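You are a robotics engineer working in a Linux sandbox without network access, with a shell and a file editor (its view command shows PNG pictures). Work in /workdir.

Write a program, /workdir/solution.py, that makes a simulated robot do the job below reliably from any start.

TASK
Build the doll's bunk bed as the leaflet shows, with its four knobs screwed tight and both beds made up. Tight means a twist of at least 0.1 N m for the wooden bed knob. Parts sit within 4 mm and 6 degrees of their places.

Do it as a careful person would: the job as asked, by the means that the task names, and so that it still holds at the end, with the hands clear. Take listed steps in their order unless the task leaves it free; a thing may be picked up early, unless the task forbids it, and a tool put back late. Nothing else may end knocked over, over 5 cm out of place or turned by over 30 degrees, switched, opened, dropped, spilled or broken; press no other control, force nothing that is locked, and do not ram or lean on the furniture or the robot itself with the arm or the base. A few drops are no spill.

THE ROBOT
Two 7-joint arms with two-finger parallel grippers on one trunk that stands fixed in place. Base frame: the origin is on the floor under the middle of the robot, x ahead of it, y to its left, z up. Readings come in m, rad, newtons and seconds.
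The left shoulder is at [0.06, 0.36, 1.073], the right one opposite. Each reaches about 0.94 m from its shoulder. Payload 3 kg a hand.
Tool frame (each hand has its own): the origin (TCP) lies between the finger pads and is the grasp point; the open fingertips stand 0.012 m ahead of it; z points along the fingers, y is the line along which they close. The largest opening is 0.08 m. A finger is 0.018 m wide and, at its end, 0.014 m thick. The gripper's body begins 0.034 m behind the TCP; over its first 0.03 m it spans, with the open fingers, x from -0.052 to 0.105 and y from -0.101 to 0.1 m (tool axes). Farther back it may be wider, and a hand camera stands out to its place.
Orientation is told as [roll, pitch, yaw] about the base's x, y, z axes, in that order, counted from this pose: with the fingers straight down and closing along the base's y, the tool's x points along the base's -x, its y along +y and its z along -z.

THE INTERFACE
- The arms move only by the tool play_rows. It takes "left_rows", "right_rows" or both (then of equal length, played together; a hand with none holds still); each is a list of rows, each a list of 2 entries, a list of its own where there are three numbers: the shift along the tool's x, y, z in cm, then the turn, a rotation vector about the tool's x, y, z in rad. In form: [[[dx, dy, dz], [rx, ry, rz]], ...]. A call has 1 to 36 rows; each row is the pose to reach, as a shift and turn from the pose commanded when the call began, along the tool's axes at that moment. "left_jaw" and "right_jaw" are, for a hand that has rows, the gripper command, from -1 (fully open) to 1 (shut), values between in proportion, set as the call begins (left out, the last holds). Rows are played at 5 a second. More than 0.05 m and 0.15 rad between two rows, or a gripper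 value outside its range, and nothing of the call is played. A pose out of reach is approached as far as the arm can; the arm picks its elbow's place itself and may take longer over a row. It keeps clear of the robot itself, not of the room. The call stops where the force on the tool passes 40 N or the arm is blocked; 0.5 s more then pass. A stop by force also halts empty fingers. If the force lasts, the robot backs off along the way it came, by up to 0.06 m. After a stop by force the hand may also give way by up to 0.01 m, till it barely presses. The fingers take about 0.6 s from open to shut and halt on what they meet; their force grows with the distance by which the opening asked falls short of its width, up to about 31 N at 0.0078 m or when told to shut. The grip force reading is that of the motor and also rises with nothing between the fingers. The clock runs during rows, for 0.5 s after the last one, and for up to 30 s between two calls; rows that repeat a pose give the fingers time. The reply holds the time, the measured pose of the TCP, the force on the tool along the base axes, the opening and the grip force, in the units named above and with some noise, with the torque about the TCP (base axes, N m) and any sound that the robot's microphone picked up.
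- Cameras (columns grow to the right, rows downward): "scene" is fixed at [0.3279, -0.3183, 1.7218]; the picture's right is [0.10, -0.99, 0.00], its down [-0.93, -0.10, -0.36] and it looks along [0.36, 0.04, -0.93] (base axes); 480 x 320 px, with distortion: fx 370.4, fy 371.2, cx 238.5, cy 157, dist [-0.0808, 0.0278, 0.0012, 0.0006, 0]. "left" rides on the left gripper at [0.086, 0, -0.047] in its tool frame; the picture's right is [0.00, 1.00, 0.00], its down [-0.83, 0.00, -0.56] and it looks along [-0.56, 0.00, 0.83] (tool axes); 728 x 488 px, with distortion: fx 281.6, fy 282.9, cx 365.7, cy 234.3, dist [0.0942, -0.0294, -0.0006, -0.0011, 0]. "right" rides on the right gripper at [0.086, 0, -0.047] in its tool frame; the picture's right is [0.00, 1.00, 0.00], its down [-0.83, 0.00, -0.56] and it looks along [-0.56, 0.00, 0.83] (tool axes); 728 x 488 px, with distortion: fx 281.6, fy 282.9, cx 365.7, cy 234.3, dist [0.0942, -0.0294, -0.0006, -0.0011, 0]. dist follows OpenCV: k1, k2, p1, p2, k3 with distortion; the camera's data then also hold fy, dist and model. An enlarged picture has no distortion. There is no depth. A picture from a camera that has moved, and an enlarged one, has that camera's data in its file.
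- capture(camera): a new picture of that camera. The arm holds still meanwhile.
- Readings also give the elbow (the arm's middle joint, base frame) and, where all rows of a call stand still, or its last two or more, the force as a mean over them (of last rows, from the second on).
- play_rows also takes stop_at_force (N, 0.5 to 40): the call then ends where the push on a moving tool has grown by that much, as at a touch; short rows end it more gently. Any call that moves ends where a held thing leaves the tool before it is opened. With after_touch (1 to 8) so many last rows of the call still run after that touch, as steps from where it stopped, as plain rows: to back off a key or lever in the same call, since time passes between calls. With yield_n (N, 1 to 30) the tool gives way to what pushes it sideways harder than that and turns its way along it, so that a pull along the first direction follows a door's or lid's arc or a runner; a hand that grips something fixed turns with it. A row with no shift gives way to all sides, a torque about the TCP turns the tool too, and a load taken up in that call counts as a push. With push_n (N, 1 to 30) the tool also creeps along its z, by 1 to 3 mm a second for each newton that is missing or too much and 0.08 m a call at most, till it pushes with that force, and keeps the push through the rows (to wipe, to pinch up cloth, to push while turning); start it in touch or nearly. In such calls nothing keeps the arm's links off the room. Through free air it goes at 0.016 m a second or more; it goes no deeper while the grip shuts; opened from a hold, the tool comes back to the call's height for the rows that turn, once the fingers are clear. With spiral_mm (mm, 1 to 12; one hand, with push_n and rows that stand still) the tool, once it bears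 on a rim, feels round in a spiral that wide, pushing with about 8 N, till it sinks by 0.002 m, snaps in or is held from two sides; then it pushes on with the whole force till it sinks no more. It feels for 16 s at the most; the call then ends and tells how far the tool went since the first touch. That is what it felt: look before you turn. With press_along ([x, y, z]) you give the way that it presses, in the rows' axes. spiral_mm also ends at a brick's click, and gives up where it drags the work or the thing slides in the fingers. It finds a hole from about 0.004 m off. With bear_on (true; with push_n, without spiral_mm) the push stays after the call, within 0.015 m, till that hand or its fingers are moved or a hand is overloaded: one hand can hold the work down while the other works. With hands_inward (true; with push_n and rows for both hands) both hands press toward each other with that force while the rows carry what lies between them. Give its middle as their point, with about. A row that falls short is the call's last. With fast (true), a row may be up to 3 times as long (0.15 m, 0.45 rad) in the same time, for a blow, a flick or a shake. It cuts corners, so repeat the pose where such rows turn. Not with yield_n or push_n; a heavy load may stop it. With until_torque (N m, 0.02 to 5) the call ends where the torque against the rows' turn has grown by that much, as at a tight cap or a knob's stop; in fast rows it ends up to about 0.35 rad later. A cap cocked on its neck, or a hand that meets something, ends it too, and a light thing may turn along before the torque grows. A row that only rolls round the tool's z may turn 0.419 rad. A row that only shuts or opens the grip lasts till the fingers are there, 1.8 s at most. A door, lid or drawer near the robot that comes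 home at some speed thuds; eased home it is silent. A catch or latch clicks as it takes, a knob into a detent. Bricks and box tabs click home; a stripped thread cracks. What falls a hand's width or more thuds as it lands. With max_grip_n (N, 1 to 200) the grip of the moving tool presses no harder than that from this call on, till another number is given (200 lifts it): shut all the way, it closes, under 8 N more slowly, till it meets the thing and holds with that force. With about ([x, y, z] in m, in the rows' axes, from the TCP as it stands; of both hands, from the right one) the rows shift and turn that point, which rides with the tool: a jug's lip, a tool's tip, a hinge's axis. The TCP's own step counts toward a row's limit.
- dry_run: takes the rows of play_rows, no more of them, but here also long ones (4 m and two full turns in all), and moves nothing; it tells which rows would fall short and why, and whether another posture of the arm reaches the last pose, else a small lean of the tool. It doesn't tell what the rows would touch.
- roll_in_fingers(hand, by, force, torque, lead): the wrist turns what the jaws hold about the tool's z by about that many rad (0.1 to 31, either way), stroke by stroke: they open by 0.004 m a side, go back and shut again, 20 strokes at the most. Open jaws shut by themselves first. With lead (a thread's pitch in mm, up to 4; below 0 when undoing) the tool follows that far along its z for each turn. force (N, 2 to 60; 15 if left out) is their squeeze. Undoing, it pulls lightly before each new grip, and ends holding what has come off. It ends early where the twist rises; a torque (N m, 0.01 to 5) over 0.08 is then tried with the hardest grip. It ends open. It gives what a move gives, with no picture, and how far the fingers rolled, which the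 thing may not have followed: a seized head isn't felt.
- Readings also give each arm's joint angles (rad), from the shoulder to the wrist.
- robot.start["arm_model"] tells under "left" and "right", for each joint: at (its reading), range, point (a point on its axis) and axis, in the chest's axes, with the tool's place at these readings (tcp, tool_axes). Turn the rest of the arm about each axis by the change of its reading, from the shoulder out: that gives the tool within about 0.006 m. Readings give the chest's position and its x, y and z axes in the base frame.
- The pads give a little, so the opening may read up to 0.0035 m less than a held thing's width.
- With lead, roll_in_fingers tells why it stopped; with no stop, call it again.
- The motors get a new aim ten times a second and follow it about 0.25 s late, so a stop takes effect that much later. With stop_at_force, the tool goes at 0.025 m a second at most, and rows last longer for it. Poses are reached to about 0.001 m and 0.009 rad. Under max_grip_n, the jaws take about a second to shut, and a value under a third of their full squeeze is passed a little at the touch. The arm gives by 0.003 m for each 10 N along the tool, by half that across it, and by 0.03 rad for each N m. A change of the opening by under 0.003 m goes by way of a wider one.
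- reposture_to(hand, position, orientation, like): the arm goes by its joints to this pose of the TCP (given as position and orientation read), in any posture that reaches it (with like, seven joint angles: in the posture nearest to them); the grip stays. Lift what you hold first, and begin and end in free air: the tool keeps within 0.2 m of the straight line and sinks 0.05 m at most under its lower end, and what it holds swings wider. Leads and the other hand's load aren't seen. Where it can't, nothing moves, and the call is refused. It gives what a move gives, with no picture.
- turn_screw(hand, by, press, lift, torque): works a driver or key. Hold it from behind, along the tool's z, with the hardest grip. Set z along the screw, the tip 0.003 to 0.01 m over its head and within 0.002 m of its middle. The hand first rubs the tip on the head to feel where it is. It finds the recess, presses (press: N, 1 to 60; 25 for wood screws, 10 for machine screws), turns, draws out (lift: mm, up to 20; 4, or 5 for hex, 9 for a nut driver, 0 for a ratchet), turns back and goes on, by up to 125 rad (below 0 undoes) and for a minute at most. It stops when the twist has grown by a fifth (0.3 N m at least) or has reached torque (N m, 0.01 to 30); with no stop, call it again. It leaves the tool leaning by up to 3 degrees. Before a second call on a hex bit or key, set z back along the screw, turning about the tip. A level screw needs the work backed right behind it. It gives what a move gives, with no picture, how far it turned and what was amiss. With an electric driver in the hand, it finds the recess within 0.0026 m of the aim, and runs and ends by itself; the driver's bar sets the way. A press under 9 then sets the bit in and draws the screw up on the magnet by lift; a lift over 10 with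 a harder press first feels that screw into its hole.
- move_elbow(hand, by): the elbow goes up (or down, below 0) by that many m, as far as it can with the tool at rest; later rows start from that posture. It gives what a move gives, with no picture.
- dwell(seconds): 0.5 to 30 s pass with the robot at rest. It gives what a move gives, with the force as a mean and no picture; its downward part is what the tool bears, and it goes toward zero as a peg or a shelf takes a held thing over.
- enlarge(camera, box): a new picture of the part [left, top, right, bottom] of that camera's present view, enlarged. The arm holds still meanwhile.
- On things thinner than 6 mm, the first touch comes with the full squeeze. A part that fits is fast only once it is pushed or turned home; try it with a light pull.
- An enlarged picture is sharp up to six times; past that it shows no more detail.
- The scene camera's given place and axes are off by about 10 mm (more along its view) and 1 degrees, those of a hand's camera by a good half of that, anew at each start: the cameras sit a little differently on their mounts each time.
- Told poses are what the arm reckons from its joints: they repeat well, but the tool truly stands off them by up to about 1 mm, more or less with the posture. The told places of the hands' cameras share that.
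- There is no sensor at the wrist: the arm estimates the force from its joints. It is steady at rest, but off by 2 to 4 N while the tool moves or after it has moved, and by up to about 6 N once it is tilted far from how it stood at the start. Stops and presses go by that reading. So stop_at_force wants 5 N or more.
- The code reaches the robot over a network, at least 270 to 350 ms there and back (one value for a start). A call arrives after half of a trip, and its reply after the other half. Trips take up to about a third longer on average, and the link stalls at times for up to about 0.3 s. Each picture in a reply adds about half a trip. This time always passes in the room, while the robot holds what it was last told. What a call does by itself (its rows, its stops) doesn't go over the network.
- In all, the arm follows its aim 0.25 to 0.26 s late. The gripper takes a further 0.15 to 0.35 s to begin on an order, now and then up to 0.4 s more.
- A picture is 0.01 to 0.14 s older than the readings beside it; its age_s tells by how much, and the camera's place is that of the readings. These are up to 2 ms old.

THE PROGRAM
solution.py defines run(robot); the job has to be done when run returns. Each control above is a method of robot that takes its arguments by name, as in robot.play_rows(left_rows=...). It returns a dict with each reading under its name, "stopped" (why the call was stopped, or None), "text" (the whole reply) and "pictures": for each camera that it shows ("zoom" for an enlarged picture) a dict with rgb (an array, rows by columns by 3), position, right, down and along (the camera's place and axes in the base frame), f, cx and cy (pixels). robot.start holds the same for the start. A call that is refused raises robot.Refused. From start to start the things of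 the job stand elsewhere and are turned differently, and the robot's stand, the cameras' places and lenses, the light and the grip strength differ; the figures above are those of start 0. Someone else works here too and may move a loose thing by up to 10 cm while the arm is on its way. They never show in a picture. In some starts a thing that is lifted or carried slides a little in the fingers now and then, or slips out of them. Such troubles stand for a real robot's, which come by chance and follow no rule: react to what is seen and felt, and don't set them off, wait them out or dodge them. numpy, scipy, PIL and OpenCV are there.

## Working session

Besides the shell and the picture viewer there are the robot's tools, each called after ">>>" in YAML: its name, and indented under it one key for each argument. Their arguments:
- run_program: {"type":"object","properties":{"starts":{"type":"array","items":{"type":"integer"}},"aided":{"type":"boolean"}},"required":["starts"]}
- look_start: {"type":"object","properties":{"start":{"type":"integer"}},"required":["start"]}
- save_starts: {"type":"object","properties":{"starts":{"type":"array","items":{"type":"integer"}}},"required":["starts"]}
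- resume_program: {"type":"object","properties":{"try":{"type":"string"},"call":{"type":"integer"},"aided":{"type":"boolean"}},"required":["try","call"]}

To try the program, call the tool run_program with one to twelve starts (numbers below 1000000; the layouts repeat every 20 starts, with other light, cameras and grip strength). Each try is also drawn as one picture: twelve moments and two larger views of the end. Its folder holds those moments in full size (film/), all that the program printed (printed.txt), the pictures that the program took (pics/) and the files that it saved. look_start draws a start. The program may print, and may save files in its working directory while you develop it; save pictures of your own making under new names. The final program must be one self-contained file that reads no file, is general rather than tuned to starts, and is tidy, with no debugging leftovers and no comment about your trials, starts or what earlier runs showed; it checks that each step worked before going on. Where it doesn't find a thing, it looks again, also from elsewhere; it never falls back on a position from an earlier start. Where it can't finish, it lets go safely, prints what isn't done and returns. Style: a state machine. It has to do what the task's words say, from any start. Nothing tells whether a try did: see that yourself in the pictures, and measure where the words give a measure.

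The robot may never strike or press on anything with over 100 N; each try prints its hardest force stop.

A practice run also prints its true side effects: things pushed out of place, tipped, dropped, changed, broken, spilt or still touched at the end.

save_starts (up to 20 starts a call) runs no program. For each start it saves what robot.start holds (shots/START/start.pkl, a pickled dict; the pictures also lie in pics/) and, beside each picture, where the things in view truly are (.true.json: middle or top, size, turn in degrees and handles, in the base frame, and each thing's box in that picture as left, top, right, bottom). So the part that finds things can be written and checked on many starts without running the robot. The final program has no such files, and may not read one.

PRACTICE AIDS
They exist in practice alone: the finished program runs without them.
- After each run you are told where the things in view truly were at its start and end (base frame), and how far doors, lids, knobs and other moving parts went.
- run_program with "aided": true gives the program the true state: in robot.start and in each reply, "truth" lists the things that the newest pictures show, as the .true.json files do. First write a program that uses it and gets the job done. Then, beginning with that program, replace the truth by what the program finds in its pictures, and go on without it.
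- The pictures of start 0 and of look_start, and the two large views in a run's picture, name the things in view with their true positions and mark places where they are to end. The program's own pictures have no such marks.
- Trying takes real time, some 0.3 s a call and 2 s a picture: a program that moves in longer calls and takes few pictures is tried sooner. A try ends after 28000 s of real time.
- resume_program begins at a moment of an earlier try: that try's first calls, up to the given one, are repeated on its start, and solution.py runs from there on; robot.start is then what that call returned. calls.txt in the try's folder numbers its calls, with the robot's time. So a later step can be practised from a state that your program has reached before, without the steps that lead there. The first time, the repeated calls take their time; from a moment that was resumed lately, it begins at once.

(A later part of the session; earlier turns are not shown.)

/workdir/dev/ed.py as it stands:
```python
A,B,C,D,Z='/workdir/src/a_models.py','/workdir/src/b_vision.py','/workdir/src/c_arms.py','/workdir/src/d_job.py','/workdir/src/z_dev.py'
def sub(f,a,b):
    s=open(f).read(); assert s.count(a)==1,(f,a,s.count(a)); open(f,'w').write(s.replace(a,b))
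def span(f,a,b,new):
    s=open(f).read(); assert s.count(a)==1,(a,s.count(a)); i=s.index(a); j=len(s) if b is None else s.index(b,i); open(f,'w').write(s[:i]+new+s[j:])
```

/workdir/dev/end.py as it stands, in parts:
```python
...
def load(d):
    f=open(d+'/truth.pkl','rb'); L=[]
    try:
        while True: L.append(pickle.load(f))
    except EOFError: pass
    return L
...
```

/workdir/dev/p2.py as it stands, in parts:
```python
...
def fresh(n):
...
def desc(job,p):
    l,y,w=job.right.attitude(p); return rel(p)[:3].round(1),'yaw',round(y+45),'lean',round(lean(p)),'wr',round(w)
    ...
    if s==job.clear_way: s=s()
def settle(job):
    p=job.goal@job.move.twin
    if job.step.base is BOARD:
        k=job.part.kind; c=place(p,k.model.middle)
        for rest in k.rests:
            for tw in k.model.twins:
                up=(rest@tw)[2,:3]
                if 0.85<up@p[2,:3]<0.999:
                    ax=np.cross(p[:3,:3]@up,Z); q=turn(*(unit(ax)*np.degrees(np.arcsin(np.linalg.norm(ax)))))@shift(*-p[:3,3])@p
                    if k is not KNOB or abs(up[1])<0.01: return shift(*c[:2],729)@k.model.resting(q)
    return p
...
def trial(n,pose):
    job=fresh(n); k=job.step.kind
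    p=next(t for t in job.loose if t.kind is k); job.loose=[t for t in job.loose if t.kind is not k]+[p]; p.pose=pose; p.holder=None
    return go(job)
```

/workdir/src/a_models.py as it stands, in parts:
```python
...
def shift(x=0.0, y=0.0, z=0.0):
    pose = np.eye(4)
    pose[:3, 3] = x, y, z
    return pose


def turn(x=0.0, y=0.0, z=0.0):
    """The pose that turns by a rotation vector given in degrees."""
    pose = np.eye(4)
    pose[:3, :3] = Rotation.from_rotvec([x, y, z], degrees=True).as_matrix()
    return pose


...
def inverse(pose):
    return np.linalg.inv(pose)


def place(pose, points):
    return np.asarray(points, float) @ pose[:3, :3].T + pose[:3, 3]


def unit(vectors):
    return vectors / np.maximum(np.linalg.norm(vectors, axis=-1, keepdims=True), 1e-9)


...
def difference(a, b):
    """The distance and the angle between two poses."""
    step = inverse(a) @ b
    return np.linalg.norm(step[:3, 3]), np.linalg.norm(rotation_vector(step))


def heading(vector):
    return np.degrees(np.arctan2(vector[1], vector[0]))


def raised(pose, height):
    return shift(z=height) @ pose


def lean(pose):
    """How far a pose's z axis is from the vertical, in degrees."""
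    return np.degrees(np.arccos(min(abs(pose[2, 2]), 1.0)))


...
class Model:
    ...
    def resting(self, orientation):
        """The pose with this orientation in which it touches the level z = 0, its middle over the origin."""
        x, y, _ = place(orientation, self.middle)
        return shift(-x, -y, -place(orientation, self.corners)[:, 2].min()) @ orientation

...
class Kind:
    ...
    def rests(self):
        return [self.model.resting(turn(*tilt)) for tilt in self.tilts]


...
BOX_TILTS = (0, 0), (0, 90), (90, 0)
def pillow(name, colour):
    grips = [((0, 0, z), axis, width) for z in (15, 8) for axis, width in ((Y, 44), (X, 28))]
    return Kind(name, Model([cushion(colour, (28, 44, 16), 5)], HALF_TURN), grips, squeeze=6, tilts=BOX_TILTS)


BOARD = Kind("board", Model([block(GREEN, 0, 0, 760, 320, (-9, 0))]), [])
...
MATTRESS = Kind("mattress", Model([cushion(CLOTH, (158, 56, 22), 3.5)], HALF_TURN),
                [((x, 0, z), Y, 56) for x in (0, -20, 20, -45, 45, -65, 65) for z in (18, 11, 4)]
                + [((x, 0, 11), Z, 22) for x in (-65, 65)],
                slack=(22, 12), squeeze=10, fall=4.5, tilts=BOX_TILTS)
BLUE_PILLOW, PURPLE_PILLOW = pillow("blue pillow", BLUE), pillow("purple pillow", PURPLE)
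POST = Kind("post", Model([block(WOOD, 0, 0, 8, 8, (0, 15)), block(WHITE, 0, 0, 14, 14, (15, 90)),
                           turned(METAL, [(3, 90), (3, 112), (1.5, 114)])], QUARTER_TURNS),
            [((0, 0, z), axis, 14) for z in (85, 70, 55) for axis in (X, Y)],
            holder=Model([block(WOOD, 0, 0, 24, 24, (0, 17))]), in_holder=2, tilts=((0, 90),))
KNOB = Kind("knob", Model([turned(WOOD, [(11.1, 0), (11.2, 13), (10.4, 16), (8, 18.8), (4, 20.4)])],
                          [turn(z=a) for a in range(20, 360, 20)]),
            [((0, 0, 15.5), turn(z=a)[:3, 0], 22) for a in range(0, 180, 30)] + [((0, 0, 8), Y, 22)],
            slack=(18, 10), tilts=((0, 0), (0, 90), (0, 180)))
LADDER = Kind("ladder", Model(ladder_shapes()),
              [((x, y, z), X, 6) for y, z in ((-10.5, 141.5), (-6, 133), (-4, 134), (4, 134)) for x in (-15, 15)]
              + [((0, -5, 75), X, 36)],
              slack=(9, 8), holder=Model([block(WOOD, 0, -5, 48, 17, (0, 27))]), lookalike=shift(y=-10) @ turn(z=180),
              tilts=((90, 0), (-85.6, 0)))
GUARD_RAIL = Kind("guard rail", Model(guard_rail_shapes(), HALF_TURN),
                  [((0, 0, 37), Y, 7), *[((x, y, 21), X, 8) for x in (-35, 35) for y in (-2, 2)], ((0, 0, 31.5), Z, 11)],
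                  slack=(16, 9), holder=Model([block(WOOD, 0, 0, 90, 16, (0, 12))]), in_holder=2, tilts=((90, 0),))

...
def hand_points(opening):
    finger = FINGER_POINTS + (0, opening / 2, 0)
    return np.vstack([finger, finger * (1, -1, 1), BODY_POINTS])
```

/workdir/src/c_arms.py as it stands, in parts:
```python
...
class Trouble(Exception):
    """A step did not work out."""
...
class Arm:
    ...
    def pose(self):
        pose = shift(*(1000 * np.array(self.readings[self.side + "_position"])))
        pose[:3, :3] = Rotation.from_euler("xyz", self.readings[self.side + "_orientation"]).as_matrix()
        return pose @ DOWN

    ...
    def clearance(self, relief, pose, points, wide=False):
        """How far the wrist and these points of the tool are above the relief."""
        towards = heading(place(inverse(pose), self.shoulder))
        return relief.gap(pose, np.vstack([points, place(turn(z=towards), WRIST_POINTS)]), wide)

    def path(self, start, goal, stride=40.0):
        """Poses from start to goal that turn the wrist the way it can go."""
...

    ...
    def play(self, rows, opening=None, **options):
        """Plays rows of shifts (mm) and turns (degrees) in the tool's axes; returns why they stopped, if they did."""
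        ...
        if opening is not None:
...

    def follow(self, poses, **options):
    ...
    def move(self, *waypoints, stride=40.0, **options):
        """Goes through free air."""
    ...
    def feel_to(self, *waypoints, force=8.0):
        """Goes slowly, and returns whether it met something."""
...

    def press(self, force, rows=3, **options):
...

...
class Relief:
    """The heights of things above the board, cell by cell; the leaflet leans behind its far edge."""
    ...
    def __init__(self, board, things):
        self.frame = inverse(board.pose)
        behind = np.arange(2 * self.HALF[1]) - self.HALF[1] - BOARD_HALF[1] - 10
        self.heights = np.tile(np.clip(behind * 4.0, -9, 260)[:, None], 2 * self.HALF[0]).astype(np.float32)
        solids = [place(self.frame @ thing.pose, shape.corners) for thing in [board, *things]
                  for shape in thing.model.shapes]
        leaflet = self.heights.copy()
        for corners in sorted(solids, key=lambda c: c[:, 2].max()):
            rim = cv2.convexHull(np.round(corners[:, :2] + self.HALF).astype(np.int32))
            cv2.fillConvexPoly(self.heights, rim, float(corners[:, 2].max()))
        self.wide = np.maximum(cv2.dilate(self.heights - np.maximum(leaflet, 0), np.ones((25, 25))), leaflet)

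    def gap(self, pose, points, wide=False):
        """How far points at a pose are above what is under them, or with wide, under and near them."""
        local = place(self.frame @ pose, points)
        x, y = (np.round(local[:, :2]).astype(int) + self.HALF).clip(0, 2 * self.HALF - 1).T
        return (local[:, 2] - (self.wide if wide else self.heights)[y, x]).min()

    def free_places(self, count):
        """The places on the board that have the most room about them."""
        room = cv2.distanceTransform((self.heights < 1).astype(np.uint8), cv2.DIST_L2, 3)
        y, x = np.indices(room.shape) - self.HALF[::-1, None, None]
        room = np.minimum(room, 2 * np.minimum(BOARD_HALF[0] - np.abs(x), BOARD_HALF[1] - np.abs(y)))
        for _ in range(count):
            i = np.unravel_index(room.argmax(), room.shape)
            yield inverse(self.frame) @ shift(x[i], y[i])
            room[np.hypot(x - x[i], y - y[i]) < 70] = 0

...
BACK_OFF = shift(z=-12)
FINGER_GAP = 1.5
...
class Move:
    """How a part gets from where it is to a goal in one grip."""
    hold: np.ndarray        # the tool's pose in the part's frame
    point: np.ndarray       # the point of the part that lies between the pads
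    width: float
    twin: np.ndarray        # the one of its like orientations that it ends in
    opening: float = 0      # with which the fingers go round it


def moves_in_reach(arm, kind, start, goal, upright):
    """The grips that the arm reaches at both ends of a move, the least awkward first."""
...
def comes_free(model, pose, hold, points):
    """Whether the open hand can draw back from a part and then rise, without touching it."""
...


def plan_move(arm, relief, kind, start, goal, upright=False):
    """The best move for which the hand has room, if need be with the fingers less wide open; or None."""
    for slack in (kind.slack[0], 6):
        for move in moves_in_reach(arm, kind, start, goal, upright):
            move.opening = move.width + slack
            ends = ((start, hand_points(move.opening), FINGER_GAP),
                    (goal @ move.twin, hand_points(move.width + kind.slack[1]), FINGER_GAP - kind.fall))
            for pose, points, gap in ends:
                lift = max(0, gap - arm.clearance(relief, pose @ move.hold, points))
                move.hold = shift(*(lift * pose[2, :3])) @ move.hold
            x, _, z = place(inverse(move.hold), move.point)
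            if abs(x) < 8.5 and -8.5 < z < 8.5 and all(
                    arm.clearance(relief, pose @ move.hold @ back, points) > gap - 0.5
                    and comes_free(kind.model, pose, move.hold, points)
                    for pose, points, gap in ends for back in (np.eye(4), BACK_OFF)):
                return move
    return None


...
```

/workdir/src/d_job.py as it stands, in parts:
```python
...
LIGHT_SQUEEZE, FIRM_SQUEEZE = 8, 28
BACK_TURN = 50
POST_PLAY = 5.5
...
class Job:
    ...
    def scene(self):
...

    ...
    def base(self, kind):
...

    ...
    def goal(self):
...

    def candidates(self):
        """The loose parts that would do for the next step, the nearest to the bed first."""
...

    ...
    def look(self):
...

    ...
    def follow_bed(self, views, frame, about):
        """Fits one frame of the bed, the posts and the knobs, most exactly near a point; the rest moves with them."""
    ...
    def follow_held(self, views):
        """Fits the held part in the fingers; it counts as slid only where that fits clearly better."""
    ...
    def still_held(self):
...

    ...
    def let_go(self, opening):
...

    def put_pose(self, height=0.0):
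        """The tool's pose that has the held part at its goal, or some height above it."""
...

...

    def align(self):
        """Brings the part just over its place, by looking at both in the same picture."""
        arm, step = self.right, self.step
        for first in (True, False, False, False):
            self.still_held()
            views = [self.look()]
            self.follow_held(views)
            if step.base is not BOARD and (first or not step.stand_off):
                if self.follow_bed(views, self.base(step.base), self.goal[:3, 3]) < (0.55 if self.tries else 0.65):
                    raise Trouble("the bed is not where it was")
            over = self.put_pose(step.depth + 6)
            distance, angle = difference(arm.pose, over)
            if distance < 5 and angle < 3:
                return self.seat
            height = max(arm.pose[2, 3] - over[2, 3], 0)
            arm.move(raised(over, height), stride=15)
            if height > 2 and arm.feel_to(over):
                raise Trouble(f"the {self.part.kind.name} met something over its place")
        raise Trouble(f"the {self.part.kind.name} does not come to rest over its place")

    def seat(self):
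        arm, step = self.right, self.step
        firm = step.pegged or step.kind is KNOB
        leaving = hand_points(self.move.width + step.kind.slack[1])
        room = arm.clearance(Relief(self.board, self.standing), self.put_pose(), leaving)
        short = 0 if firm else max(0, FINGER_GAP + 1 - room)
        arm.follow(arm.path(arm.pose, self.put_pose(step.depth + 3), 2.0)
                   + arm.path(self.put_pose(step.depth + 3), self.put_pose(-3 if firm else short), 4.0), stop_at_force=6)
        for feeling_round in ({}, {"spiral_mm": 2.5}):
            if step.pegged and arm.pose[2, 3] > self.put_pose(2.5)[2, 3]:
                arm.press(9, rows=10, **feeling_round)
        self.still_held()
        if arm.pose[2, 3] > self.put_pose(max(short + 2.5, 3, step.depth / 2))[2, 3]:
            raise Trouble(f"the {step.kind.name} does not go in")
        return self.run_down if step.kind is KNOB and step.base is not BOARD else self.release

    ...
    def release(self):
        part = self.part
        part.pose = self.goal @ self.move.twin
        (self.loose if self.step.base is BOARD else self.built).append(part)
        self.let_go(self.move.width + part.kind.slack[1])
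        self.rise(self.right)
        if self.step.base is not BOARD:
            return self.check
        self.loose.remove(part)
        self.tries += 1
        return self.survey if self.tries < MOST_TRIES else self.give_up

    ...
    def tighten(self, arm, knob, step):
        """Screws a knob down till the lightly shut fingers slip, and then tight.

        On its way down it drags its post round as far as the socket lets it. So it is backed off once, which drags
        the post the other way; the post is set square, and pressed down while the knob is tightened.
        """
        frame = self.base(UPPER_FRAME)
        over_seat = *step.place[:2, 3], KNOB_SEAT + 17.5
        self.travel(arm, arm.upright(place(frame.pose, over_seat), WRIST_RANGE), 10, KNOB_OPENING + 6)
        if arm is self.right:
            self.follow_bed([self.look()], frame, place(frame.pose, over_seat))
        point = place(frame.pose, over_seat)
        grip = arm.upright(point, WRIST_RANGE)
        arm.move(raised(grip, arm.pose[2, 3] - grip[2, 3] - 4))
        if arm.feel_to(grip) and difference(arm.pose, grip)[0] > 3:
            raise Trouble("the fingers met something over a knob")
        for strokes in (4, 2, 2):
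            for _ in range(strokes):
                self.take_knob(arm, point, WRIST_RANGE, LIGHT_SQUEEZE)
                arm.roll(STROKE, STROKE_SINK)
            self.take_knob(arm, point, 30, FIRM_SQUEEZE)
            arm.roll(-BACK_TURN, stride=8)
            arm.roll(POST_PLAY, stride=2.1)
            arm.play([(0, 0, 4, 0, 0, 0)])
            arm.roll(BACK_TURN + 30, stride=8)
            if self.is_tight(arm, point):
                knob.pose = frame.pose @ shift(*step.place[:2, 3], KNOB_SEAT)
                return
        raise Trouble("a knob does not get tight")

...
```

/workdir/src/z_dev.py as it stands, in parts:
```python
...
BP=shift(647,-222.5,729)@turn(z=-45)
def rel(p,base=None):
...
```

```bash
cd /workdir; cat > /tmp/e.py <<'EOF'
exec(open('/workdir/dev/ed.py').read())
sub(D,"BACK_TURN = 50","BACK_TURN = 80")
sub(D,"arm.play([(0, 0, 4, 0, 0, 0)])","arm.play([(0, 0, 4.5, 0, 0, 0)])")
span(D,"    def align(self):","    def seat(self):",'''    def align(self):
        """Brings the part just over its place, by looking at both in the same picture."""
        arm, step = self.right, self.step
        for _ in range(4):
            self.still_held()
            views = [self.look()]
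            self.follow_held(views)
            if step.base is not BOARD:
                if self.follow_bed(views, self.base(step.base), self.goal[:3, 3]) < (0.55 if self.tries else 0.65):
                    raise Trouble("the bed is not where it was")
            over = self.put_pose(step.depth + 6)
            distance, angle = difference(arm.pose, over)
            if distance < 5 and angle < 3:
                return self.seat
            height = max(arm.pose[2, 3] - over[2, 3], 0)
            arm.move(raised(over, height), stride=15)
            if height > 2 and arm.feel_to(over):
                raise Trouble(f"the {self.part.kind.name} met something over its place")
            if step.stand_off:
                return self.seat
        raise Trouble(f"the {self.part.kind.name} does not come to rest over its place")

''')
EOF
python /tmp/e.py
cat > dev/p4.py <<'EOF'
exec(open('/workdir/dev/p2.py').read())
which=sys.argv[1]
def lie(k,rest,u,v,a): return BP@shift(u,v)@turn(z=a)@rest
if which=='post':
    for n,u,v in((2,-160,-5),(2,-130,140),(5,-300,-5)):
        for a in range(0,360,45): print(n,u,v,a,trial(n,lie(POST,POST.rests[0],u,v,a)),flush=True)
if which=='knob':
    for r in (1,2):
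      for u,v in((-250,20),(-170,0)):
        for a in range(0,360,60 if r==1 else 360): print(r,u,v,a,trial(8,lie(KNOB,KNOB.rests[r],u,v,a)),flush=True)
if which=='ladder':
    for r in (0,1):
        for a in range(0,360,60): print(r,a,trial(13,lie(LADDER,LADDER.rests[r],-270,20,a)),flush=True)
if which=='rail':
    for u,v in((-175,-120),(-190,-35)):
        for a in range(0,360,60): print(u,v,a,trial(14,lie(GUARD_RAIL,GUARD_RAIL.rests[0],u,v,a)),flush=True)
if which=='mat':
    for n in(0,11):
      for t in((180,0),(90,0)):
        for a in (0,45,180): print(n,t,a,trial(n,lie(MATTRESS,MATTRESS.model.resting(turn(*t)),0,-90,a)),flush=True)
EOF
(for w in post ladder; do timeout 280 python dev/p4.py $w; done > /tmp/o1.txt 2>&1 &  for w in knob rail mat; do timeout 180 python dev/p4.py $w; done > /tmp/o2.txt 2>&1; wait); cat /tmp/o1.txt /tmp/o2.txt
```

```text
2 -160 -5 0 a0>0 29>59 (2s)
2 -160 -5 45 a0>0 29>59 (2s)
2 -160 -5 90 a17>17 29>59 (2s)
2 -160 -5 135 a0>0 29>59 (2s)
2 -160 -5 180 a0>0 29>59 (2s)
2 -160 -5 225 a0>0 29>59 (2s)
2 -160 -5 270 23>65 (0s)
2 -160 -5 315 a6>6 29>59 (2s)
2 -130 140 0 FAIL (4s)
2 -130 140 45 FAIL (3s)
2 -130 140 90 knob0>0 a23>23 41>47 (12s)
2 -130 140 135 FAIL (1s)
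2 -130 140 180 FAIL (1s)
2 -130 140 225 FAIL (1s)
2 -130 140 270 FAIL (1s)
2 -130 140 315 FAIL (1s)
5 -300 -5 0 41>48 (0s)
5 -300 -5 45 41>48 (0s)
5 -300 -5 90 41>48 (0s)
5 -300 -5 135 41>48 (0s)
5 -300 -5 180 48>42 (0s)
5 -300 -5 225 a12>12 29>59 (3s)
5 -300 -5 270 a12>12 29>59 (3s)
5 -300 -5 315 a17>17 29>59 (2s)
0 0 FAIL (93s)
0 60 FAIL (112s)
1 -250 20 0 a17>48 0>0 (32s)
1 -250 20 60 a36>29 0>0 (32s)
1 -250 20 120 a36>28 0>0 (25s)
-175 -120 0 FAIL (4s)
-175 -120 60 FAIL (4s)
-175 -120 120 FAIL (2s)
-175 -120 180 FAIL (4s)
-175 -120 240 FAIL (3s)
-175 -120 300 FAIL (2s)
-190 -35 0 FAIL (3s)
-190 -35 60 FAIL (3s)
-190 -35 120 FAIL (2s)
-190 -35 180 FAIL (3s)
-190 -35 240 FAIL (3s)
-190 -35 300 FAIL (3s)
0 (180, 0) 0 a41>48 36>53 (9s)
0 (180, 0) 45 a41>48 36>53 (8s)
0 (180, 0) 180 a41>48 36>53 (6s)
0 (90, 0) 0 a41>48 36>53 (6s)
0 (90, 0) 45 a41>48 36>53 (6s)
0 (90, 0) 180 a41>47 36>53 (8s)
11 (180, 0) 0 FAIL (12s)
11 (180, 0) 45 a41>48 48>41 (71s)
11 (180, 0) 180 FAIL (9s)
11 (90, 0) 0 FAIL (0s)
11 (90, 0) 45 a41>48 48>41 (14s)
11 (90, 0) 180 FAIL (0s)
```

```bash
cd /workdir; python - <<'EOF'
import json,glob,numpy as np
for s in range(20):
    T=json.load(open(glob.glob(f'shots/{s}/**/*scene.true.json',recursive=True)[0]))
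    T=T['things'] if isinstance(T,dict) else T
    for x in T:
        if s==0: print({k:v for k,v in x.items() if k in('name','centre','size','yaw','tilt')})
        elif 'leaf' in x['name'] or 'sheet' in x['name'] or 'instr' in x['name']: print(s,{k:v for k,v in x.items() if k in('centre','size','yaw','tilt')})
EOF
ls runs/021_start47/film | head -20
```

```text
{'name': 'upper bunk frame', 'centre': [0.898, -0.339, 0.737], 'size': [0.194, 0.092, 0.016], 'yaw': -45.0, 'tilt': 0}
{'name': 'bed post', 'centre': [0.488, 0.099, 0.788], 'size': [0.014, 0.014, 0.114], 'yaw': -45.0, 'tilt': 0}
{'name': 'bed post', 'centre': [0.53, 0.057, 0.788], 'size': [0.014, 0.014, 0.114], 'yaw': -45.0, 'tilt': 0}
{'name': 'bed post', 'centre': [0.573, 0.014, 0.788], 'size': [0.014, 0.014, 0.114], 'yaw': -45.0, 'tilt': 0}
{'name': 'bed post', 'centre': [0.615, -0.028, 0.788], 'size': [0.014, 0.014, 0.114], 'yaw': -45.0, 'tilt': 0}
{'name': 'doll mattress', 'centre': [0.795, -0.392, 0.74], 'size': [0.158, 0.056, 0.022], 'yaw': -45.0, 'tilt': 0}
{'name': 'blue doll pillow', 'centre': [0.885, -0.482, 0.737], 'size': [0.028, 0.044, 0.016], 'yaw': -45.0, 'tilt': 0}
{'name': 'doll mattress', 'centre': [0.728, -0.46, 0.74], 'size': [0.158, 0.056, 0.022], 'yaw': -45.0, 'tilt': 0}
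{'name': 'purple doll pillow', 'centre': [0.818, -0.549, 0.737], 'size': [0.028, 0.044, 0.016], 'yaw': -45.0, 'tilt': 0}
{'name': 'guard rail', 'centre': [0.467, -0.156, 0.749], 'size': [0.086, 0.007, 0.037], 'yaw': -45.0, 'tilt': 0}
{'name': 'bunk ladder', 'centre': [0.368, -0.064, 0.798], 'size': [0.036, 0.016, 0.137], 'yaw': -45.0, 'tilt': 0}
{'name': 'wooden bed knob', 'centre': [0.438, 0.049, 0.739], 'size': [0.022, 0.022, 0.02], 'yaw': -45.0, 'tilt': 0}
{'name': 'wooden bed knob', 'centre': [0.481, 0.007, 0.739], 'size': [0.022, 0.022, 0.02], 'yaw': -45.0, 'tilt': 0}
{'name': 'wooden bed knob', 'centre': [0.523, -0.035, 0.739], 'size': [0.022, 0.022, 0.02], 'yaw': -45.0, 'tilt': 0}
{'name': 'wooden bed knob', 'centre': [0.566, -0.078, 0.739], 'size': [0.022, 0.022, 0.02], 'yaw': -45.0, 'tilt': 0}
{'name': 'green project board', 'centre': [0.647, -0.223, 0.738], 'size': [0.76, 0.32, 0.037], 'yaw': -45.0, 'tilt': 0}
4 {'centre': [0.859, -0.026, 0.853], 'size': [0.42, 0.193, 0.265], 'yaw': -44.0, 'tilt': 0}
5 {'centre': [0.834, -0.009, 0.853], 'size': [0.42, 0.193, 0.265], 'yaw': -47.0, 'tilt': 0}
6 {'centre': [0.83, -0.005, 0.853], 'size': [0.42, 0.193, 0.265], 'yaw': -44.0, 'tilt': 0}
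9 {'centre': [0.873, -0.027, 0.853], 'size': [0.42, 0.193, 0.265], 'yaw': -44.0, 'tilt': 0}
14 {'centre': [0.857, -0.037, 0.853], 'size': [0.42, 0.193, 0.265], 'yaw': -44.0, 'tilt': 0}
15 {'centre': [0.824, -0.005, 0.853], 'size': [0.42, 0.193, 0.265], 'yaw': -47.0, 'tilt': 0}
18 {'centre': [0.865, -0.033, 0.853], 'size': [0.42, 0.193, 0.265], 'yaw': -42.0, 'tilt': 0}
19 {'centre': [0.817, 0.008, 0.853], 'size': [0.42, 0.193, 0.265], 'yaw': -48.0, 'tilt': 0}
00_0s.png
01_60s.png
02_99s.png
03_139s.png
04_198s.png
05_286s.png
06_363s.png
07_500s.png
08_690s.png
09_862s.png
10_1010s.png
11_1121s.png
```

View /workdir/runs/021_start47/film.png

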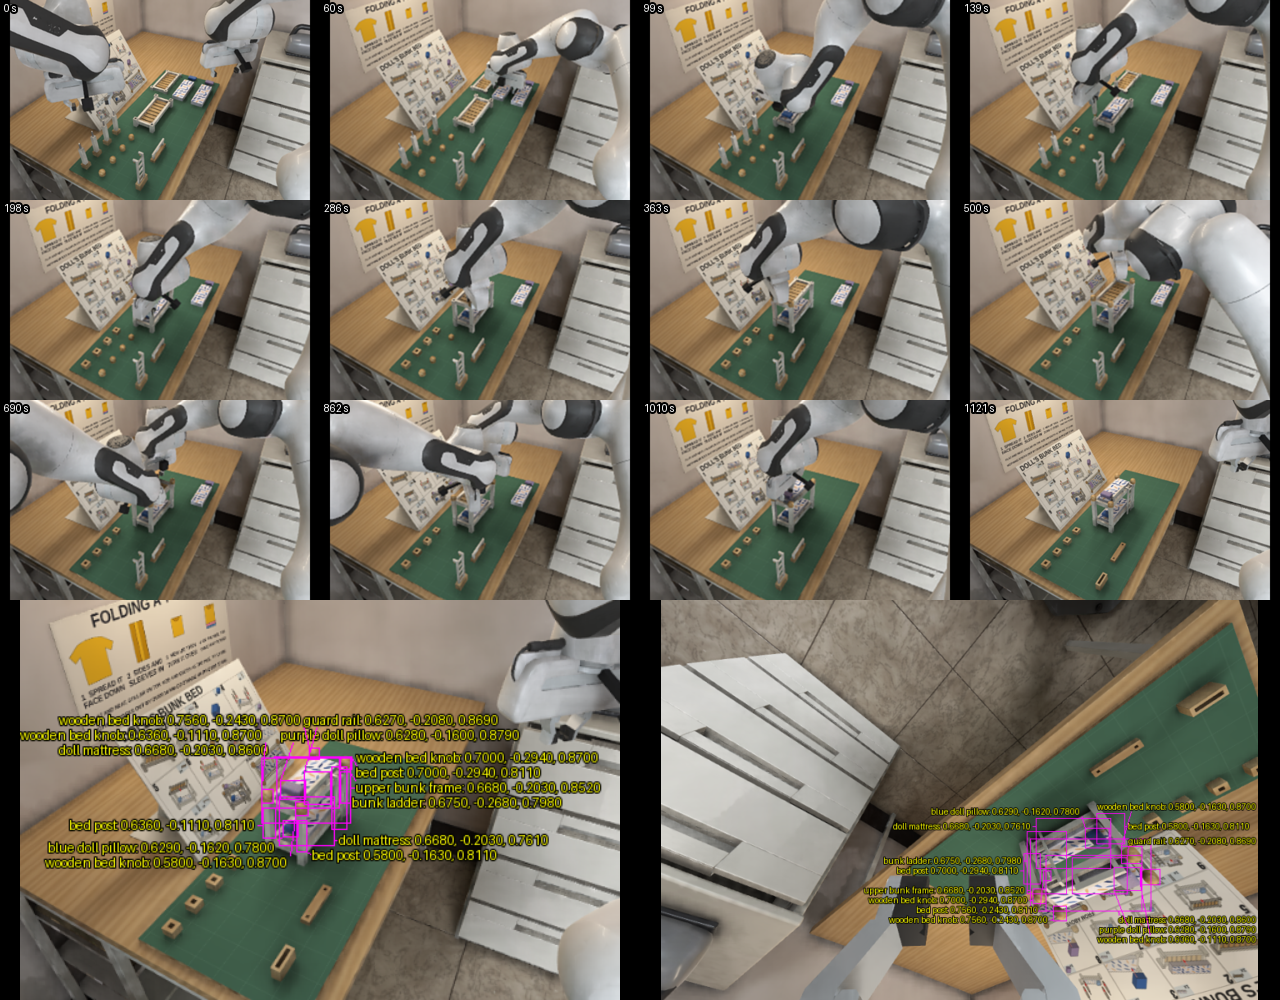

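```bash
cd /workdir; cat > /tmp/e.py <<'EOF'
exec(open('/workdir/dev/ed.py').read())
sub(C,"np.clip(behind * 4.0, -9, 260)","np.clip(behind * 2.0, -9, 260)")
sub(C,'''    def free_places(self, count):''','''    def settle(self, model, pose):
        """The pose in which a model comes to rest when it is let down from a level one."""
        middle = place(pose, model.middle)
        points = place(self.frame @ pose, model.points)
        needed = self.under(points, self.heights) - points[:, 2]
        planes = ConvexHull(np.column_stack([(place(pose, model.points) - middle)[:, :2], needed]),
                            qhull_options="QJ").equations
        planes = planes[planes[:, 2] > 0.01]
        x, y, z, _ = planes[(-planes[:, 3] / planes[:, 2]).argmin()]
        tipped = shift(*middle) @ turn(*unit(np.array([-y, x])) * np.degrees(np.arccos(min(z, 1)))) @ shift(*-middle) @ pose
        return raised(tipped, -self.gap(tipped, model.points))

    def free_places(self, count):''')
span(C,"    def gap(self, pose, points, wide=False):","    def settle(",'''    def under(self, points, heights):
        x, y = (np.round(points[:, :2]).astype(int) + self.HALF).clip(0, 2 * self.HALF - 1).T
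        return heights[y, x]

    def gap(self, pose, points, wide=False):
        """How far points at a pose are above what is under them, or with wide, under and near them."""
        local = place(self.frame @ pose, points)
        return (local[:, 2] - self.under(local, self.wide if wide else self.heights)).min()

''')
sub(C,'''    opening: float = 0      # with which the fingers go round it
''','''    opening: float = 0      # with which the fingers go round it ...
    parting: float = 0      # ... and leave it
''')
sub(C,'''    for slack in (kind.slack[0], 6):
        for move in moves_in_reach(arm, kind, start, goal, upright):
            move.opening = move.width + slack
            ends = ((start, hand_points(move.opening), FINGER_GAP),
                    (goal @ move.twin, hand_points(move.width + kind.slack[1]), FINGER_GAP - kind.fall))
''','''    for slack in (kind.slack, (6, 5)):
        for move in moves_in_reach(arm, kind, start, goal, upright):
            move.opening, move.parting = move.width + np.array(slack)
            ends = ((start, hand_points(move.opening), FINGER_GAP),
                    (goal @ move.twin, hand_points(move.parting), FINGER_GAP - kind.fall))
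''')
sub(D,"leaving = hand_points(self.move.width + step.kind.slack[1])\n        room = arm.clearance(Relief(self.board, self.standing), self.put_pose(), leaving)","room = arm.clearance(Relief(self.board, self.standing), self.put_pose(), hand_points(self.move.parting))")
sub(D,"self.let_go(self.move.width + part.kind.slack[1])","self.let_go(self.move.parting)")
sub(A,"for z in (85, 70, 55) for axis in (X, Y)]","for z in (85, 70, 55, 38, 22) for axis in (X, Y)]")
EOF
python /tmp/e.py
cat > dev/p3.py <<'EOF'
exec(open('/workdir/dev/p2.py').read())
def why(job,part,n=12,upright=False,slack=(6,5),goal=None):
    arm=job.right; kind=part.kind; start=part.pose; goal=job.goal if goal is None else goal
    relief=Relief(job.board,[t for t in job.standing if t is not part])
    for i,move in enumerate(moves_in_reach(arm,kind,start,goal,upright)):
        if i>=n: break
        ends=((start,hand_points(move.width+slack[0]),FINGER_GAP),(goal@move.twin,hand_points(move.width+slack[1]),FINGER_GAP-kind.fall))
        lifts=[]
        for pose,points,gap in ends:
            lift=max(0,gap-arm.clearance(relief,pose@move.hold,points)); move.hold=shift(*(lift*pose[2,:3]))@move.hold; lifts.append(lift)
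        cl=np.array([[arm.clearance(relief,pose@move.hold@b,points) for b in (np.eye(4),BACK_OFF)] for pose,points,gap in ends]).ravel()
        print(move.point,*desc(job,start@move.hold)[1:],'->',*desc(job,goal@move.twin@move.hold)[1:],'lift',np.round(lifts,1),'xz',place(inverse(move.hold),move.point)[::2].round(1),cl.round(0),[int(comes_free(kind.model,pose,move.hold,points)) for pose,points,gap in ends])
def setup(n,pose):
    job=fresh(n); k=job.step.kind
    p=next(t for t in job.loose if t.kind is k); job.loose=[t for t in job.loose if t.kind is not k]+[p]; p.pose=pose; p.holder=None
    return job,p
def lie(k,rest,u,v,a): return BP@shift(u,v)@turn(z=a)@rest
EOF
cat > /tmp/q.py <<'EOF'
exec(open('/workdir/dev/p3.py').read())
print('rail'); why(*setup(14,lie(GUARD_RAIL,GUARD_RAIL.rests[0],230,0,0)),14)
print('ladder hooks up'); why(*setup(13,lie(LADDER,LADDER.rests[0],230,0,0)),14)
print('ladder hooks down'); why(*setup(13,lie(LADDER,LADDER.rests[1],230,0,180)),14)
EOF
python /tmp/q.py
```

```text
rail
[-35.  -2.  21.] yaw 90 lean 42 wr 4 -> yaw 90 lean 48 wr -23 lift [128.3  70.5] xz [ 33.4 142.5] [89. 98.  1. -7.] [1, 1]
[-35.  -2.  21.] yaw 90 lean 48 wr 3 -> yaw 90 lean 42 wr -23 lift [127.2  41.4] xz [ 66.8 115.9] [68. 76.  1. -6.] [1, 1]
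[-35.   2.  21.] yaw 90 lean 48 wr 3 -> yaw 90 lean 42 wr -23 lift [123.2  41.4] xz [ 63.8 113.2] [68. 76.  1. -6.] [1, 1]
[-35.   2.  21.] yaw 90 lean 42 wr 4 -> yaw 90 lean 48 wr -23 lift [124.3  70.5] xz [ 30.8 139.6] [89. 98.  1. -7.] [1, 1]
[35. -2. 21.] yaw 90 lean 42 wr 5 -> yaw 90 lean 48 wr -14 lift [49.5 16.2] xz [21.1 47.7] [ 2. 10.  1. 10.] [1, 1]
[35. -2. 21.] yaw 90 lean 48 wr 5 -> yaw 90 lean 42 wr -15 lift [60.6 16.4] xz [34.1 52.8] [ 1. 10.  2. 13.] [1, 1]
[-35.  -2.  21.] yaw 90 lean 54 wr 1 -> yaw 90 lean 36 wr -23 lift [126.9  14.3] xz [94.2 86.2] [57. 64.  1. -3.] [1, 1]
[-35.  -2.  21.] yaw 90 lean 36 wr 6 -> yaw 90 lean 54 wr -23 lift [130.7  98.1] xz [ -2.6 163.4] [103. 113.   1.  -5.] [1, 1]
[35.  2. 21.] yaw 90 lean 48 wr 5 -> yaw 90 lean 42 wr -15 lift [56.6 16.4] xz [31.1 50.1] [ 1. 10.  2. 13.] [1, 1]
[35.  2. 21.] yaw 90 lean 42 wr 5 -> yaw 90 lean 48 wr -14 lift [45.5 16.2] xz [18.4 44.7] [ 2. 10.  1. 10.] [1, 1]
[-35.   2.  21.] yaw 90 lean 36 wr 6 -> yaw 90 lean 54 wr -23 lift [126.7  98.1] xz [ -4.9 160.2] [103. 113.   1.  -5.] [1, 1]
[-35.   2.  21.] yaw 90 lean 54 wr 1 -> yaw 90 lean 36 wr -23 lift [122.9  14.3] xz [91.  83.8] [57. 64.  1. -3.] [1, 1]
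[35. -2. 21.] yaw 90 lean 54 wr 5 -> yaw 90 lean 36 wr -15 lift [71.1 12.3] xz [50.3 51.7] [ 2.  9.  1. 16.] [1, 1]
[35. -2. 21.] yaw 90 lean 36 wr 5 -> yaw 90 lean 54 wr -14 lift [37.9 17.7] xz [ 8. 41.] [ 2. 11.  1.  9.] [1, 1]
ladder hooks up
[-15.  -10.5 141.5] yaw 90 lean 48 wr 7 -> yaw 90 lean 42 wr -12 lift [55.6 16.9] xz [30.  49.8] [ 2. 10.  2. 10.] [1, 1]
[-15.  -10.5 141.5] yaw 90 lean 42 wr 7 -> yaw 90 lean 48 wr -11 lift [44.5 16.7] xz [17.4 44.3] [ 2. 10.  2. 10.] [1, 1]
[ 15.  -10.5 141.5] yaw 90 lean 42 wr 8 -> yaw 90 lean 48 wr -9 lift [44.5 16.7] xz [17.4 44.3] [ 2. 10.  1. 10.] [1, 1]
[ 15.  -10.5 141.5] yaw 90 lean 48 wr 8 -> yaw 90 lean 42 wr -10 lift [55.6 16.9] xz [30.  49.8] [ 2. 10.  1. 10.] [1, 1]
[-15.  -6. 133.] yaw 90 lean 48 wr 7 -> yaw 90 lean 42 wr -12 lift [52.2 25.4] xz [21.8 53.8] [ 3. 11.  2. 10.] [1, 1]
[-15.  -6. 133.] yaw 90 lean 42 wr 7 -> yaw 90 lean 48 wr -11 lift [40.  25.2] xz [ 8.  46.6] [ 2. 10.  2. 10.] [1, 1]
[-15.  -10.5 141.5] yaw 90 lean 36 wr 7 -> yaw 90 lean 54 wr -11 lift [32.9 19.3] xz [ 3.7 38. ] [ 2. 11.  2.  9.] [1, 1]
[-15.  -10.5 141.5] yaw 90 lean 54 wr 7 -> yaw 90 lean 36 wr -12 lift [66.1 17. ] xz [43.5 52.6] [ 2.  9.  1. 11.] [1, 1]
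[ 15.  -6. 133.] yaw 90 lean 42 wr 8 -> yaw 90 lean 48 wr -9 lift [40.  25.2] xz [ 8.  46.6] [ 2. 10.  1. 10.] [1, 1]
[ 15.  -6. 133.] yaw 90 lean 48 wr 8 -> yaw 90 lean 42 wr -10 lift [52.2 25.4] xz [21.8 53.8] [ 3. 11.  1.  8.] [1, 1]
[ 15.  -10.5 141.5] yaw 90 lean 54 wr 8 -> yaw 90 lean 36 wr -10 lift [66.1 19.1] xz [42.2 54.3] [2. 9. 1. 3.] [1, 1]
[ 15.  -10.5 141.5] yaw 90 lean 36 wr 9 -> yaw 90 lean 54 wr -9 lift [32.9 24. ] xz [-0.1 40.7] [ 2. 11.  1. 14.] [1, 1]
[-15.  -4. 134.] yaw 90 lean 42 wr 7 -> yaw 90 lean 48 wr -11 lift [38.  24.2] xz [ 7.4 44.5] [ 2. 10.  1. 10.] [1, 1]
[-15.  -4. 134.] yaw 90 lean 48 wr 7 -> yaw 90 lean 42 wr -12 lift [49.1 24.4] xz [20.2 51. ] [ 2. 10.  2. 10.] [1, 1]
ladder hooks down
```

```bash
cd /workdir; cat > /tmp/q.py <<'EOF'
exec(open('/workdir/dev/p3.py').read())
print('rail'); why(*setup(14,lie(GUARD_RAIL,GUARD_RAIL.rests[0],-230,0,270)),8)
print('rail'); why(*setup(14,lie(GUARD_RAIL,GUARD_RAIL.rests[0],300,0,270)),8)
print('ladder hooks up'); why(*setup(13,lie(LADDER,LADDER.rests[0],300,0,45)),10)
print('ladder hooks down'); why(*setup(13,lie(LADDER,LADDER.rests[1],300,0,135)),10)
print('ladder hooks down'); why(*setup(13,lie(LADDER,LADDER.rests[1],300,0,225)),10)
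EOF
python /tmp/q.py
```

```text
rail
[-35.  -2.  21.] yaw 180 lean 42 wr 54 -> yaw 90 lean 48 wr -11 lift [14.9  0. ] xz [-10.   11.1] [ 2. 10.  2. 89.] [0, 0]
[-35.  -2.  21.] yaw 180 lean 48 wr 54 -> yaw 90 lean 42 wr -11 lift [14.7  0. ] xz [-10.9   9.8] [  2.  10.   2. 101.] [0, 0]
[-35.   2.  21.] yaw 180 lean 42 wr 54 -> yaw 90 lean 48 wr -11 lift [10.9  0. ] xz [-7.3  8.1] [ 2. 10.  2. 89.] [0, 0]
[-35.   2.  21.] yaw 180 lean 48 wr 54 -> yaw 90 lean 42 wr -11 lift [10.7  0. ] xz [-8.   7.2] [  2.  10.   2. 101.] [0, 0]
[35. -2. 21.] yaw 180 lean 42 wr 52 -> yaw 90 lean 48 wr -17 lift [16.  29.3] xz [11.  31.5] [-0.  9.  1. 20.] [1, 1]
[35. -2. 21.] yaw 180 lean 48 wr 52 -> yaw 90 lean 42 wr -17 lift [21.7 23.8] xz [-0.2 32.2] [  1.   9.   1. 125.] [1, 1]
[-35.  -2.  21.] yaw 180 lean 36 wr 54 -> yaw 90 lean 54 wr -11 lift [15.   0.5] xz [-8.4 12.4] [ 1. 11.  2. 78.] [0, 0]
[-35.  -2.  21.] yaw 180 lean 54 wr 54 -> yaw 90 lean 36 wr -11 lift [17.9  0. ] xz [-14.5  10.5] [  1.  10.   4. 114.] [1, 1]
rail
[-35.  -2.  21.] yaw 0 lean 48 wr -92 -> yaw 90 lean 42 wr -24 lift [174.5 100.8] xz [ 62.2 191.7] [-43. -35.   2.  10.] [1, 1]
[-35.  -2.  21.] yaw 0 lean 42 wr -92 -> yaw 90 lean 48 wr -24 lift [157.8 108.3] xz [ 25.1 189.7] [-43. -29.   2.   2.] [1, 1]
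[-35.  -2.  21.] yaw 180 lean 42 wr 93 -> yaw 90 lean 48 wr -2 lift [157.8   0. ] xz [-105.6  117.2] [ 7. 19. 90. 98.] [1, 1]
[-35.  -2.  21.] yaw 180 lean 48 wr 93 -> yaw 90 lean 42 wr -1 lift [174.5   0. ] xz [-129.7  116.8] [ -3.  13. 101. 110.] [1, 1]
[-35.   2.  21.] yaw 0 lean 48 wr -92 -> yaw 90 lean 42 wr -24 lift [170.7 100.8] xz [ 59.4 189.1] [-43. -35.   2.  10.] [1, 1]
[-35.   2.  21.] yaw 0 lean 42 wr -92 -> yaw 90 lean 48 wr -24 lift [149.4 104.9] xz [ 22.  181.2] [-53. -33.   2.   3.] [1, 1]
[-35.   2.  21.] yaw 180 lean 42 wr 93 -> yaw 90 lean 48 wr -2 lift [149.4   0. ] xz [-100.  111.] [ 2. 15. 90. 98.] [1, 1]
[-35.   2.  21.] yaw 180 lean 48 wr 93 -> yaw 90 lean 42 wr 0 lift [170.7   0. ] xz [-126.8  114.2] [ -3.  13. 101. 110.] [1, 1]
ladder hooks up
ladder hooks down
[-15.  -10.5 141.5] yaw 225 lean 42 wr 142 -> yaw 90 lean 44 wr -9 lift [0 0] xz [-0.  0.] [ 4. 13.  4. 98.] [1, 1]
[ 15.  -10.5 141.5] yaw 225 lean 42 wr 140 -> yaw 90 lean 44 wr -7 lift [ 0.  33.3] xz [23.  24.1] [ 7. 16.  2. 18.] [1, 1]
[-15.  -10.5 141.5] yaw 225 lean 48 wr 142 -> yaw 90 lean 38 wr -9 lift [0 0] xz [-0.  0.] [  5.  13.   3. 110.] [1, 1]
[ 15.  -10.5 141.5] yaw 225 lean 48 wr 140 -> yaw 90 lean 38 wr -7 lift [ 0.  32.3] xz [19.7 25.6] [ 7. 15.  2. 16.] [1, 1]
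[-15.  -10.5 141.5] yaw 225 lean 36 wr 142 -> yaw 90 lean 50 wr -9 lift [0 0] xz [-0.  0.] [ 4. 14.  4. 86.] [0, 0]
[-15.  -6. 133.] yaw 225 lean 42 wr 142 -> yaw 90 lean 44 wr -9 lift [2.2 8. ] xz [4.  7.5] [ 2. 11.  2. 97.] [0, 0]
[ 15.  -10.5 141.5] yaw 225 lean 36 wr 140 -> yaw 90 lean 50 wr -7 lift [ 0. 33.] xz [25.2 21.4] [ 7. 17.  1. 18.] [1, 1]
[ 15.  -6. 133.] yaw 225 lean 42 wr 140 -> yaw 90 lean 44 wr -7 lift [ 2.2 41.6] xz [27.2 31.8] [ 5. 14.  2. 16.] [1, 1]
[-15.  -6. 133.] yaw 225 lean 48 wr 142 -> yaw 90 lean 38 wr -9 lift [2.  7.8] xz [3.2 7.5] [  2.  10.   2. 109.] [0, 0]
[ 15.  -6. 133.] yaw 225 lean 48 wr 140 -> yaw 90 lean 38 wr -7 lift [ 2.  41.7] xz [24.  34.4] [ 5. 13.  2. 16.] [1, 1]
ladder hooks down
```

```bash
cd /workdir; cat > /tmp/e.py <<'EOF'
exec(open('/workdir/dev/ed.py').read())
sub(A,"*[((x, y, 21), X, 8) for x in (-35, 35) for y in (-2, 2)], ((0, 0, 31.5), Z, 11)],\n                  slack=(16, 9), ","*[((x, y, 19), X, 8) for x in (-35, 35) for y in (-2, 2)], ((0, 0, 31.5), Z, 11)],\n                  slack=(16, 9), fall=3, ")
span(D,"        firm = step.pegged or","        self.still_held()\n        if arm.pose[2, 3] > self.put_pose(max",'''        room = arm.clearance(Relief(self.board, self.standing), self.put_pose(), hand_points(self.move.parting))
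        short = np.clip(FINGER_GAP + 1 - room, 0, step.kind.fall)
        over, firm = self.put_pose(step.depth + 3), (step.pegged or step.kind is KNOB) and not short
        arm.follow(arm.path(arm.pose, over, 2.0) + arm.path(over, self.put_pose(-3 if firm else short), 4.0),
                   stop_at_force=6)
        for feeling_round in ({}, {"spiral_mm": 2.5}):
            if step.pegged and arm.pose[2, 3] > self.put_pose(short + 2.5)[2, 3]:
                arm.press(9, rows=10, **feeling_round)
''')
sub(A,"grips, squeeze=6, tilts=BOX_TILTS)","grips, squeeze=6, fall=1,\n                tilts=BOX_TILTS)")
sub(A,"fall=4.5","fall=5")
EOF
python /tmp/e.py
cat > dev/p4.py <<'EOF'
exec(open('/workdir/dev/p3.py').read())
which=sys.argv[1]; rng=np.random.default_rng(int(sys.argv[2]))
def toppled(n,near,off,rest=0):
    job=fresh(n); k=job.step.kind; p=job.candidates()[0]; job.loose.remove(p)
    relief=Relief(job.board,job.standing)
    while True:
        a=rng.uniform(0,360) if k is POST else rng.choice([0,180])+rng.normal(0,20); r=k.rests[rest]
        pose=shift(*p.pose[:2,3],729)@turn(z=a-45)@r
        pose=shift(*(pose[:3,2]*(1,1,0)*rng.uniform(*off)+rng.normal(0,5,3)*(1,1,0)))@pose
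        pose=relief.settle(k.model,pose)
        if place(pose,k.model.middle)[2]<729+30: break
    p.pose=pose; p.holder=None; job.loose=[t for t in job.loose if t.kind is not k or t.holder]+[p]
    if k is POST: job.candidates=lambda:[p]
    print(n,rel(shift(*place(pose,k.model.middle)))[:3].round(),round(heading((inverse(BP)@pose)[:3,2])),'tilt',round(90-lean(pose)),end=' '); print(go(job),flush=True)
if which=='post':
    for i in range(20): toppled(2+i%4,0,(35,85))
if which=='rail':
    for i in range(8): toppled(14,0,(10,40))
if which=='ladder':
    for i in range(4): toppled(13,0,(50,90),1)
EOF
(for w in post; do timeout 500 python dev/p4.py $w 0; done > /tmp/o1.txt 2>&1 &  for w in rail ladder; do timeout 250 python dev/p4.py $w 0; done > /tmp/o2.txt 2>&1; wait); cat /tmp/o1.txt /tmp/o2.txt
```

```text
2 [-190.   81.   24.] -131 tilt 0 FAIL (9s)
3 [-158.   82.   12.] -31 tilt 9 knob36>36 a6>2 36>54 (16s)
4 [-273.   74.   28.] -71 tilt 9 FAIL (2s)
5 [-303.  121.   24.] 10 tilt 0 FAIL (9s)
2 [-183.   66.   16.] -113 tilt 12 FAIL (8s)
3 [-264.  100.   23.] -158 tilt 12 FAIL (4s)
4 [-244.   99.   17.] -41 tilt 13 FAIL (4s)
5 [-331.   72.   26.] -77 tilt 2 a4>2 29>59 (4s)
2 [-189.  145.   22.] 146 tilt 4 FAIL (4s)
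3 [-239.   82.   18.] -119 tilt 15 FAIL (6s)
4 [-330.   57.   25.] -134 tilt 21 29>39 (0s)
5 [-254.  116.   24.] -2 tilt 0 FAIL (7s)
2 [-116.  100.   16.] -25 tilt 13 FAIL (5s)
3 [-141.  118.   22.] 5 tilt 19 FAIL (6s)
4 [-199.   95.   19.] -8 tilt 7 FAIL (0s)
5 [-311.   34.    7.] -71 tilt 0 a29>29 29>59 (3s)
2 [-168.   80.   26.] -101 tilt 2 a2>2 29>59 (2s)
3 [-150.  152.   10.] 24 tilt 4 FAIL (4s)
4 [-213.   97.   22.] -10 tilt 6 FAIL (0s)
5 [-317.   59.   13.] -69 tilt 10 a6>3 29>59 (2s)
14 [-172.  -70.   15.] 87 tilt 29 a24>4 53>36 (2s)
14 [-187.  -58.   10.] 116 tilt 0 a48>48 41>48 (6s)
14 [-169.  -79.   11.] 43 tilt 26 FAIL (2s)
14 [-173.  -96.   13.] -97 tilt 17 54>53 (1s)
14 [-169. -111.    9.] -83 tilt 16 a29>14 53>36 (5s)
14 [-173.  -55.    9.] 81 tilt 0 a12>4 53>36 (4s)
14 [-178.  -64.   12.] 95 tilt 19 a24>5 41>48 (6s)
14 [-188.  -46.   10.] 120 tilt 0 a0>8 53>36 (3s)
13 [-310. -138.   16.] -93 tilt 13 a6>23 18>67 (7s)
13 [-273. -163.   12.] -64 tilt 11 a6>21 18>67 (6s)
13 [-349. -127.   17.] -137 tilt 11 a12>9 18>67 (5s)
13 [-299.  -20.   17.] 84 tilt 7 29>67 (1s)
```

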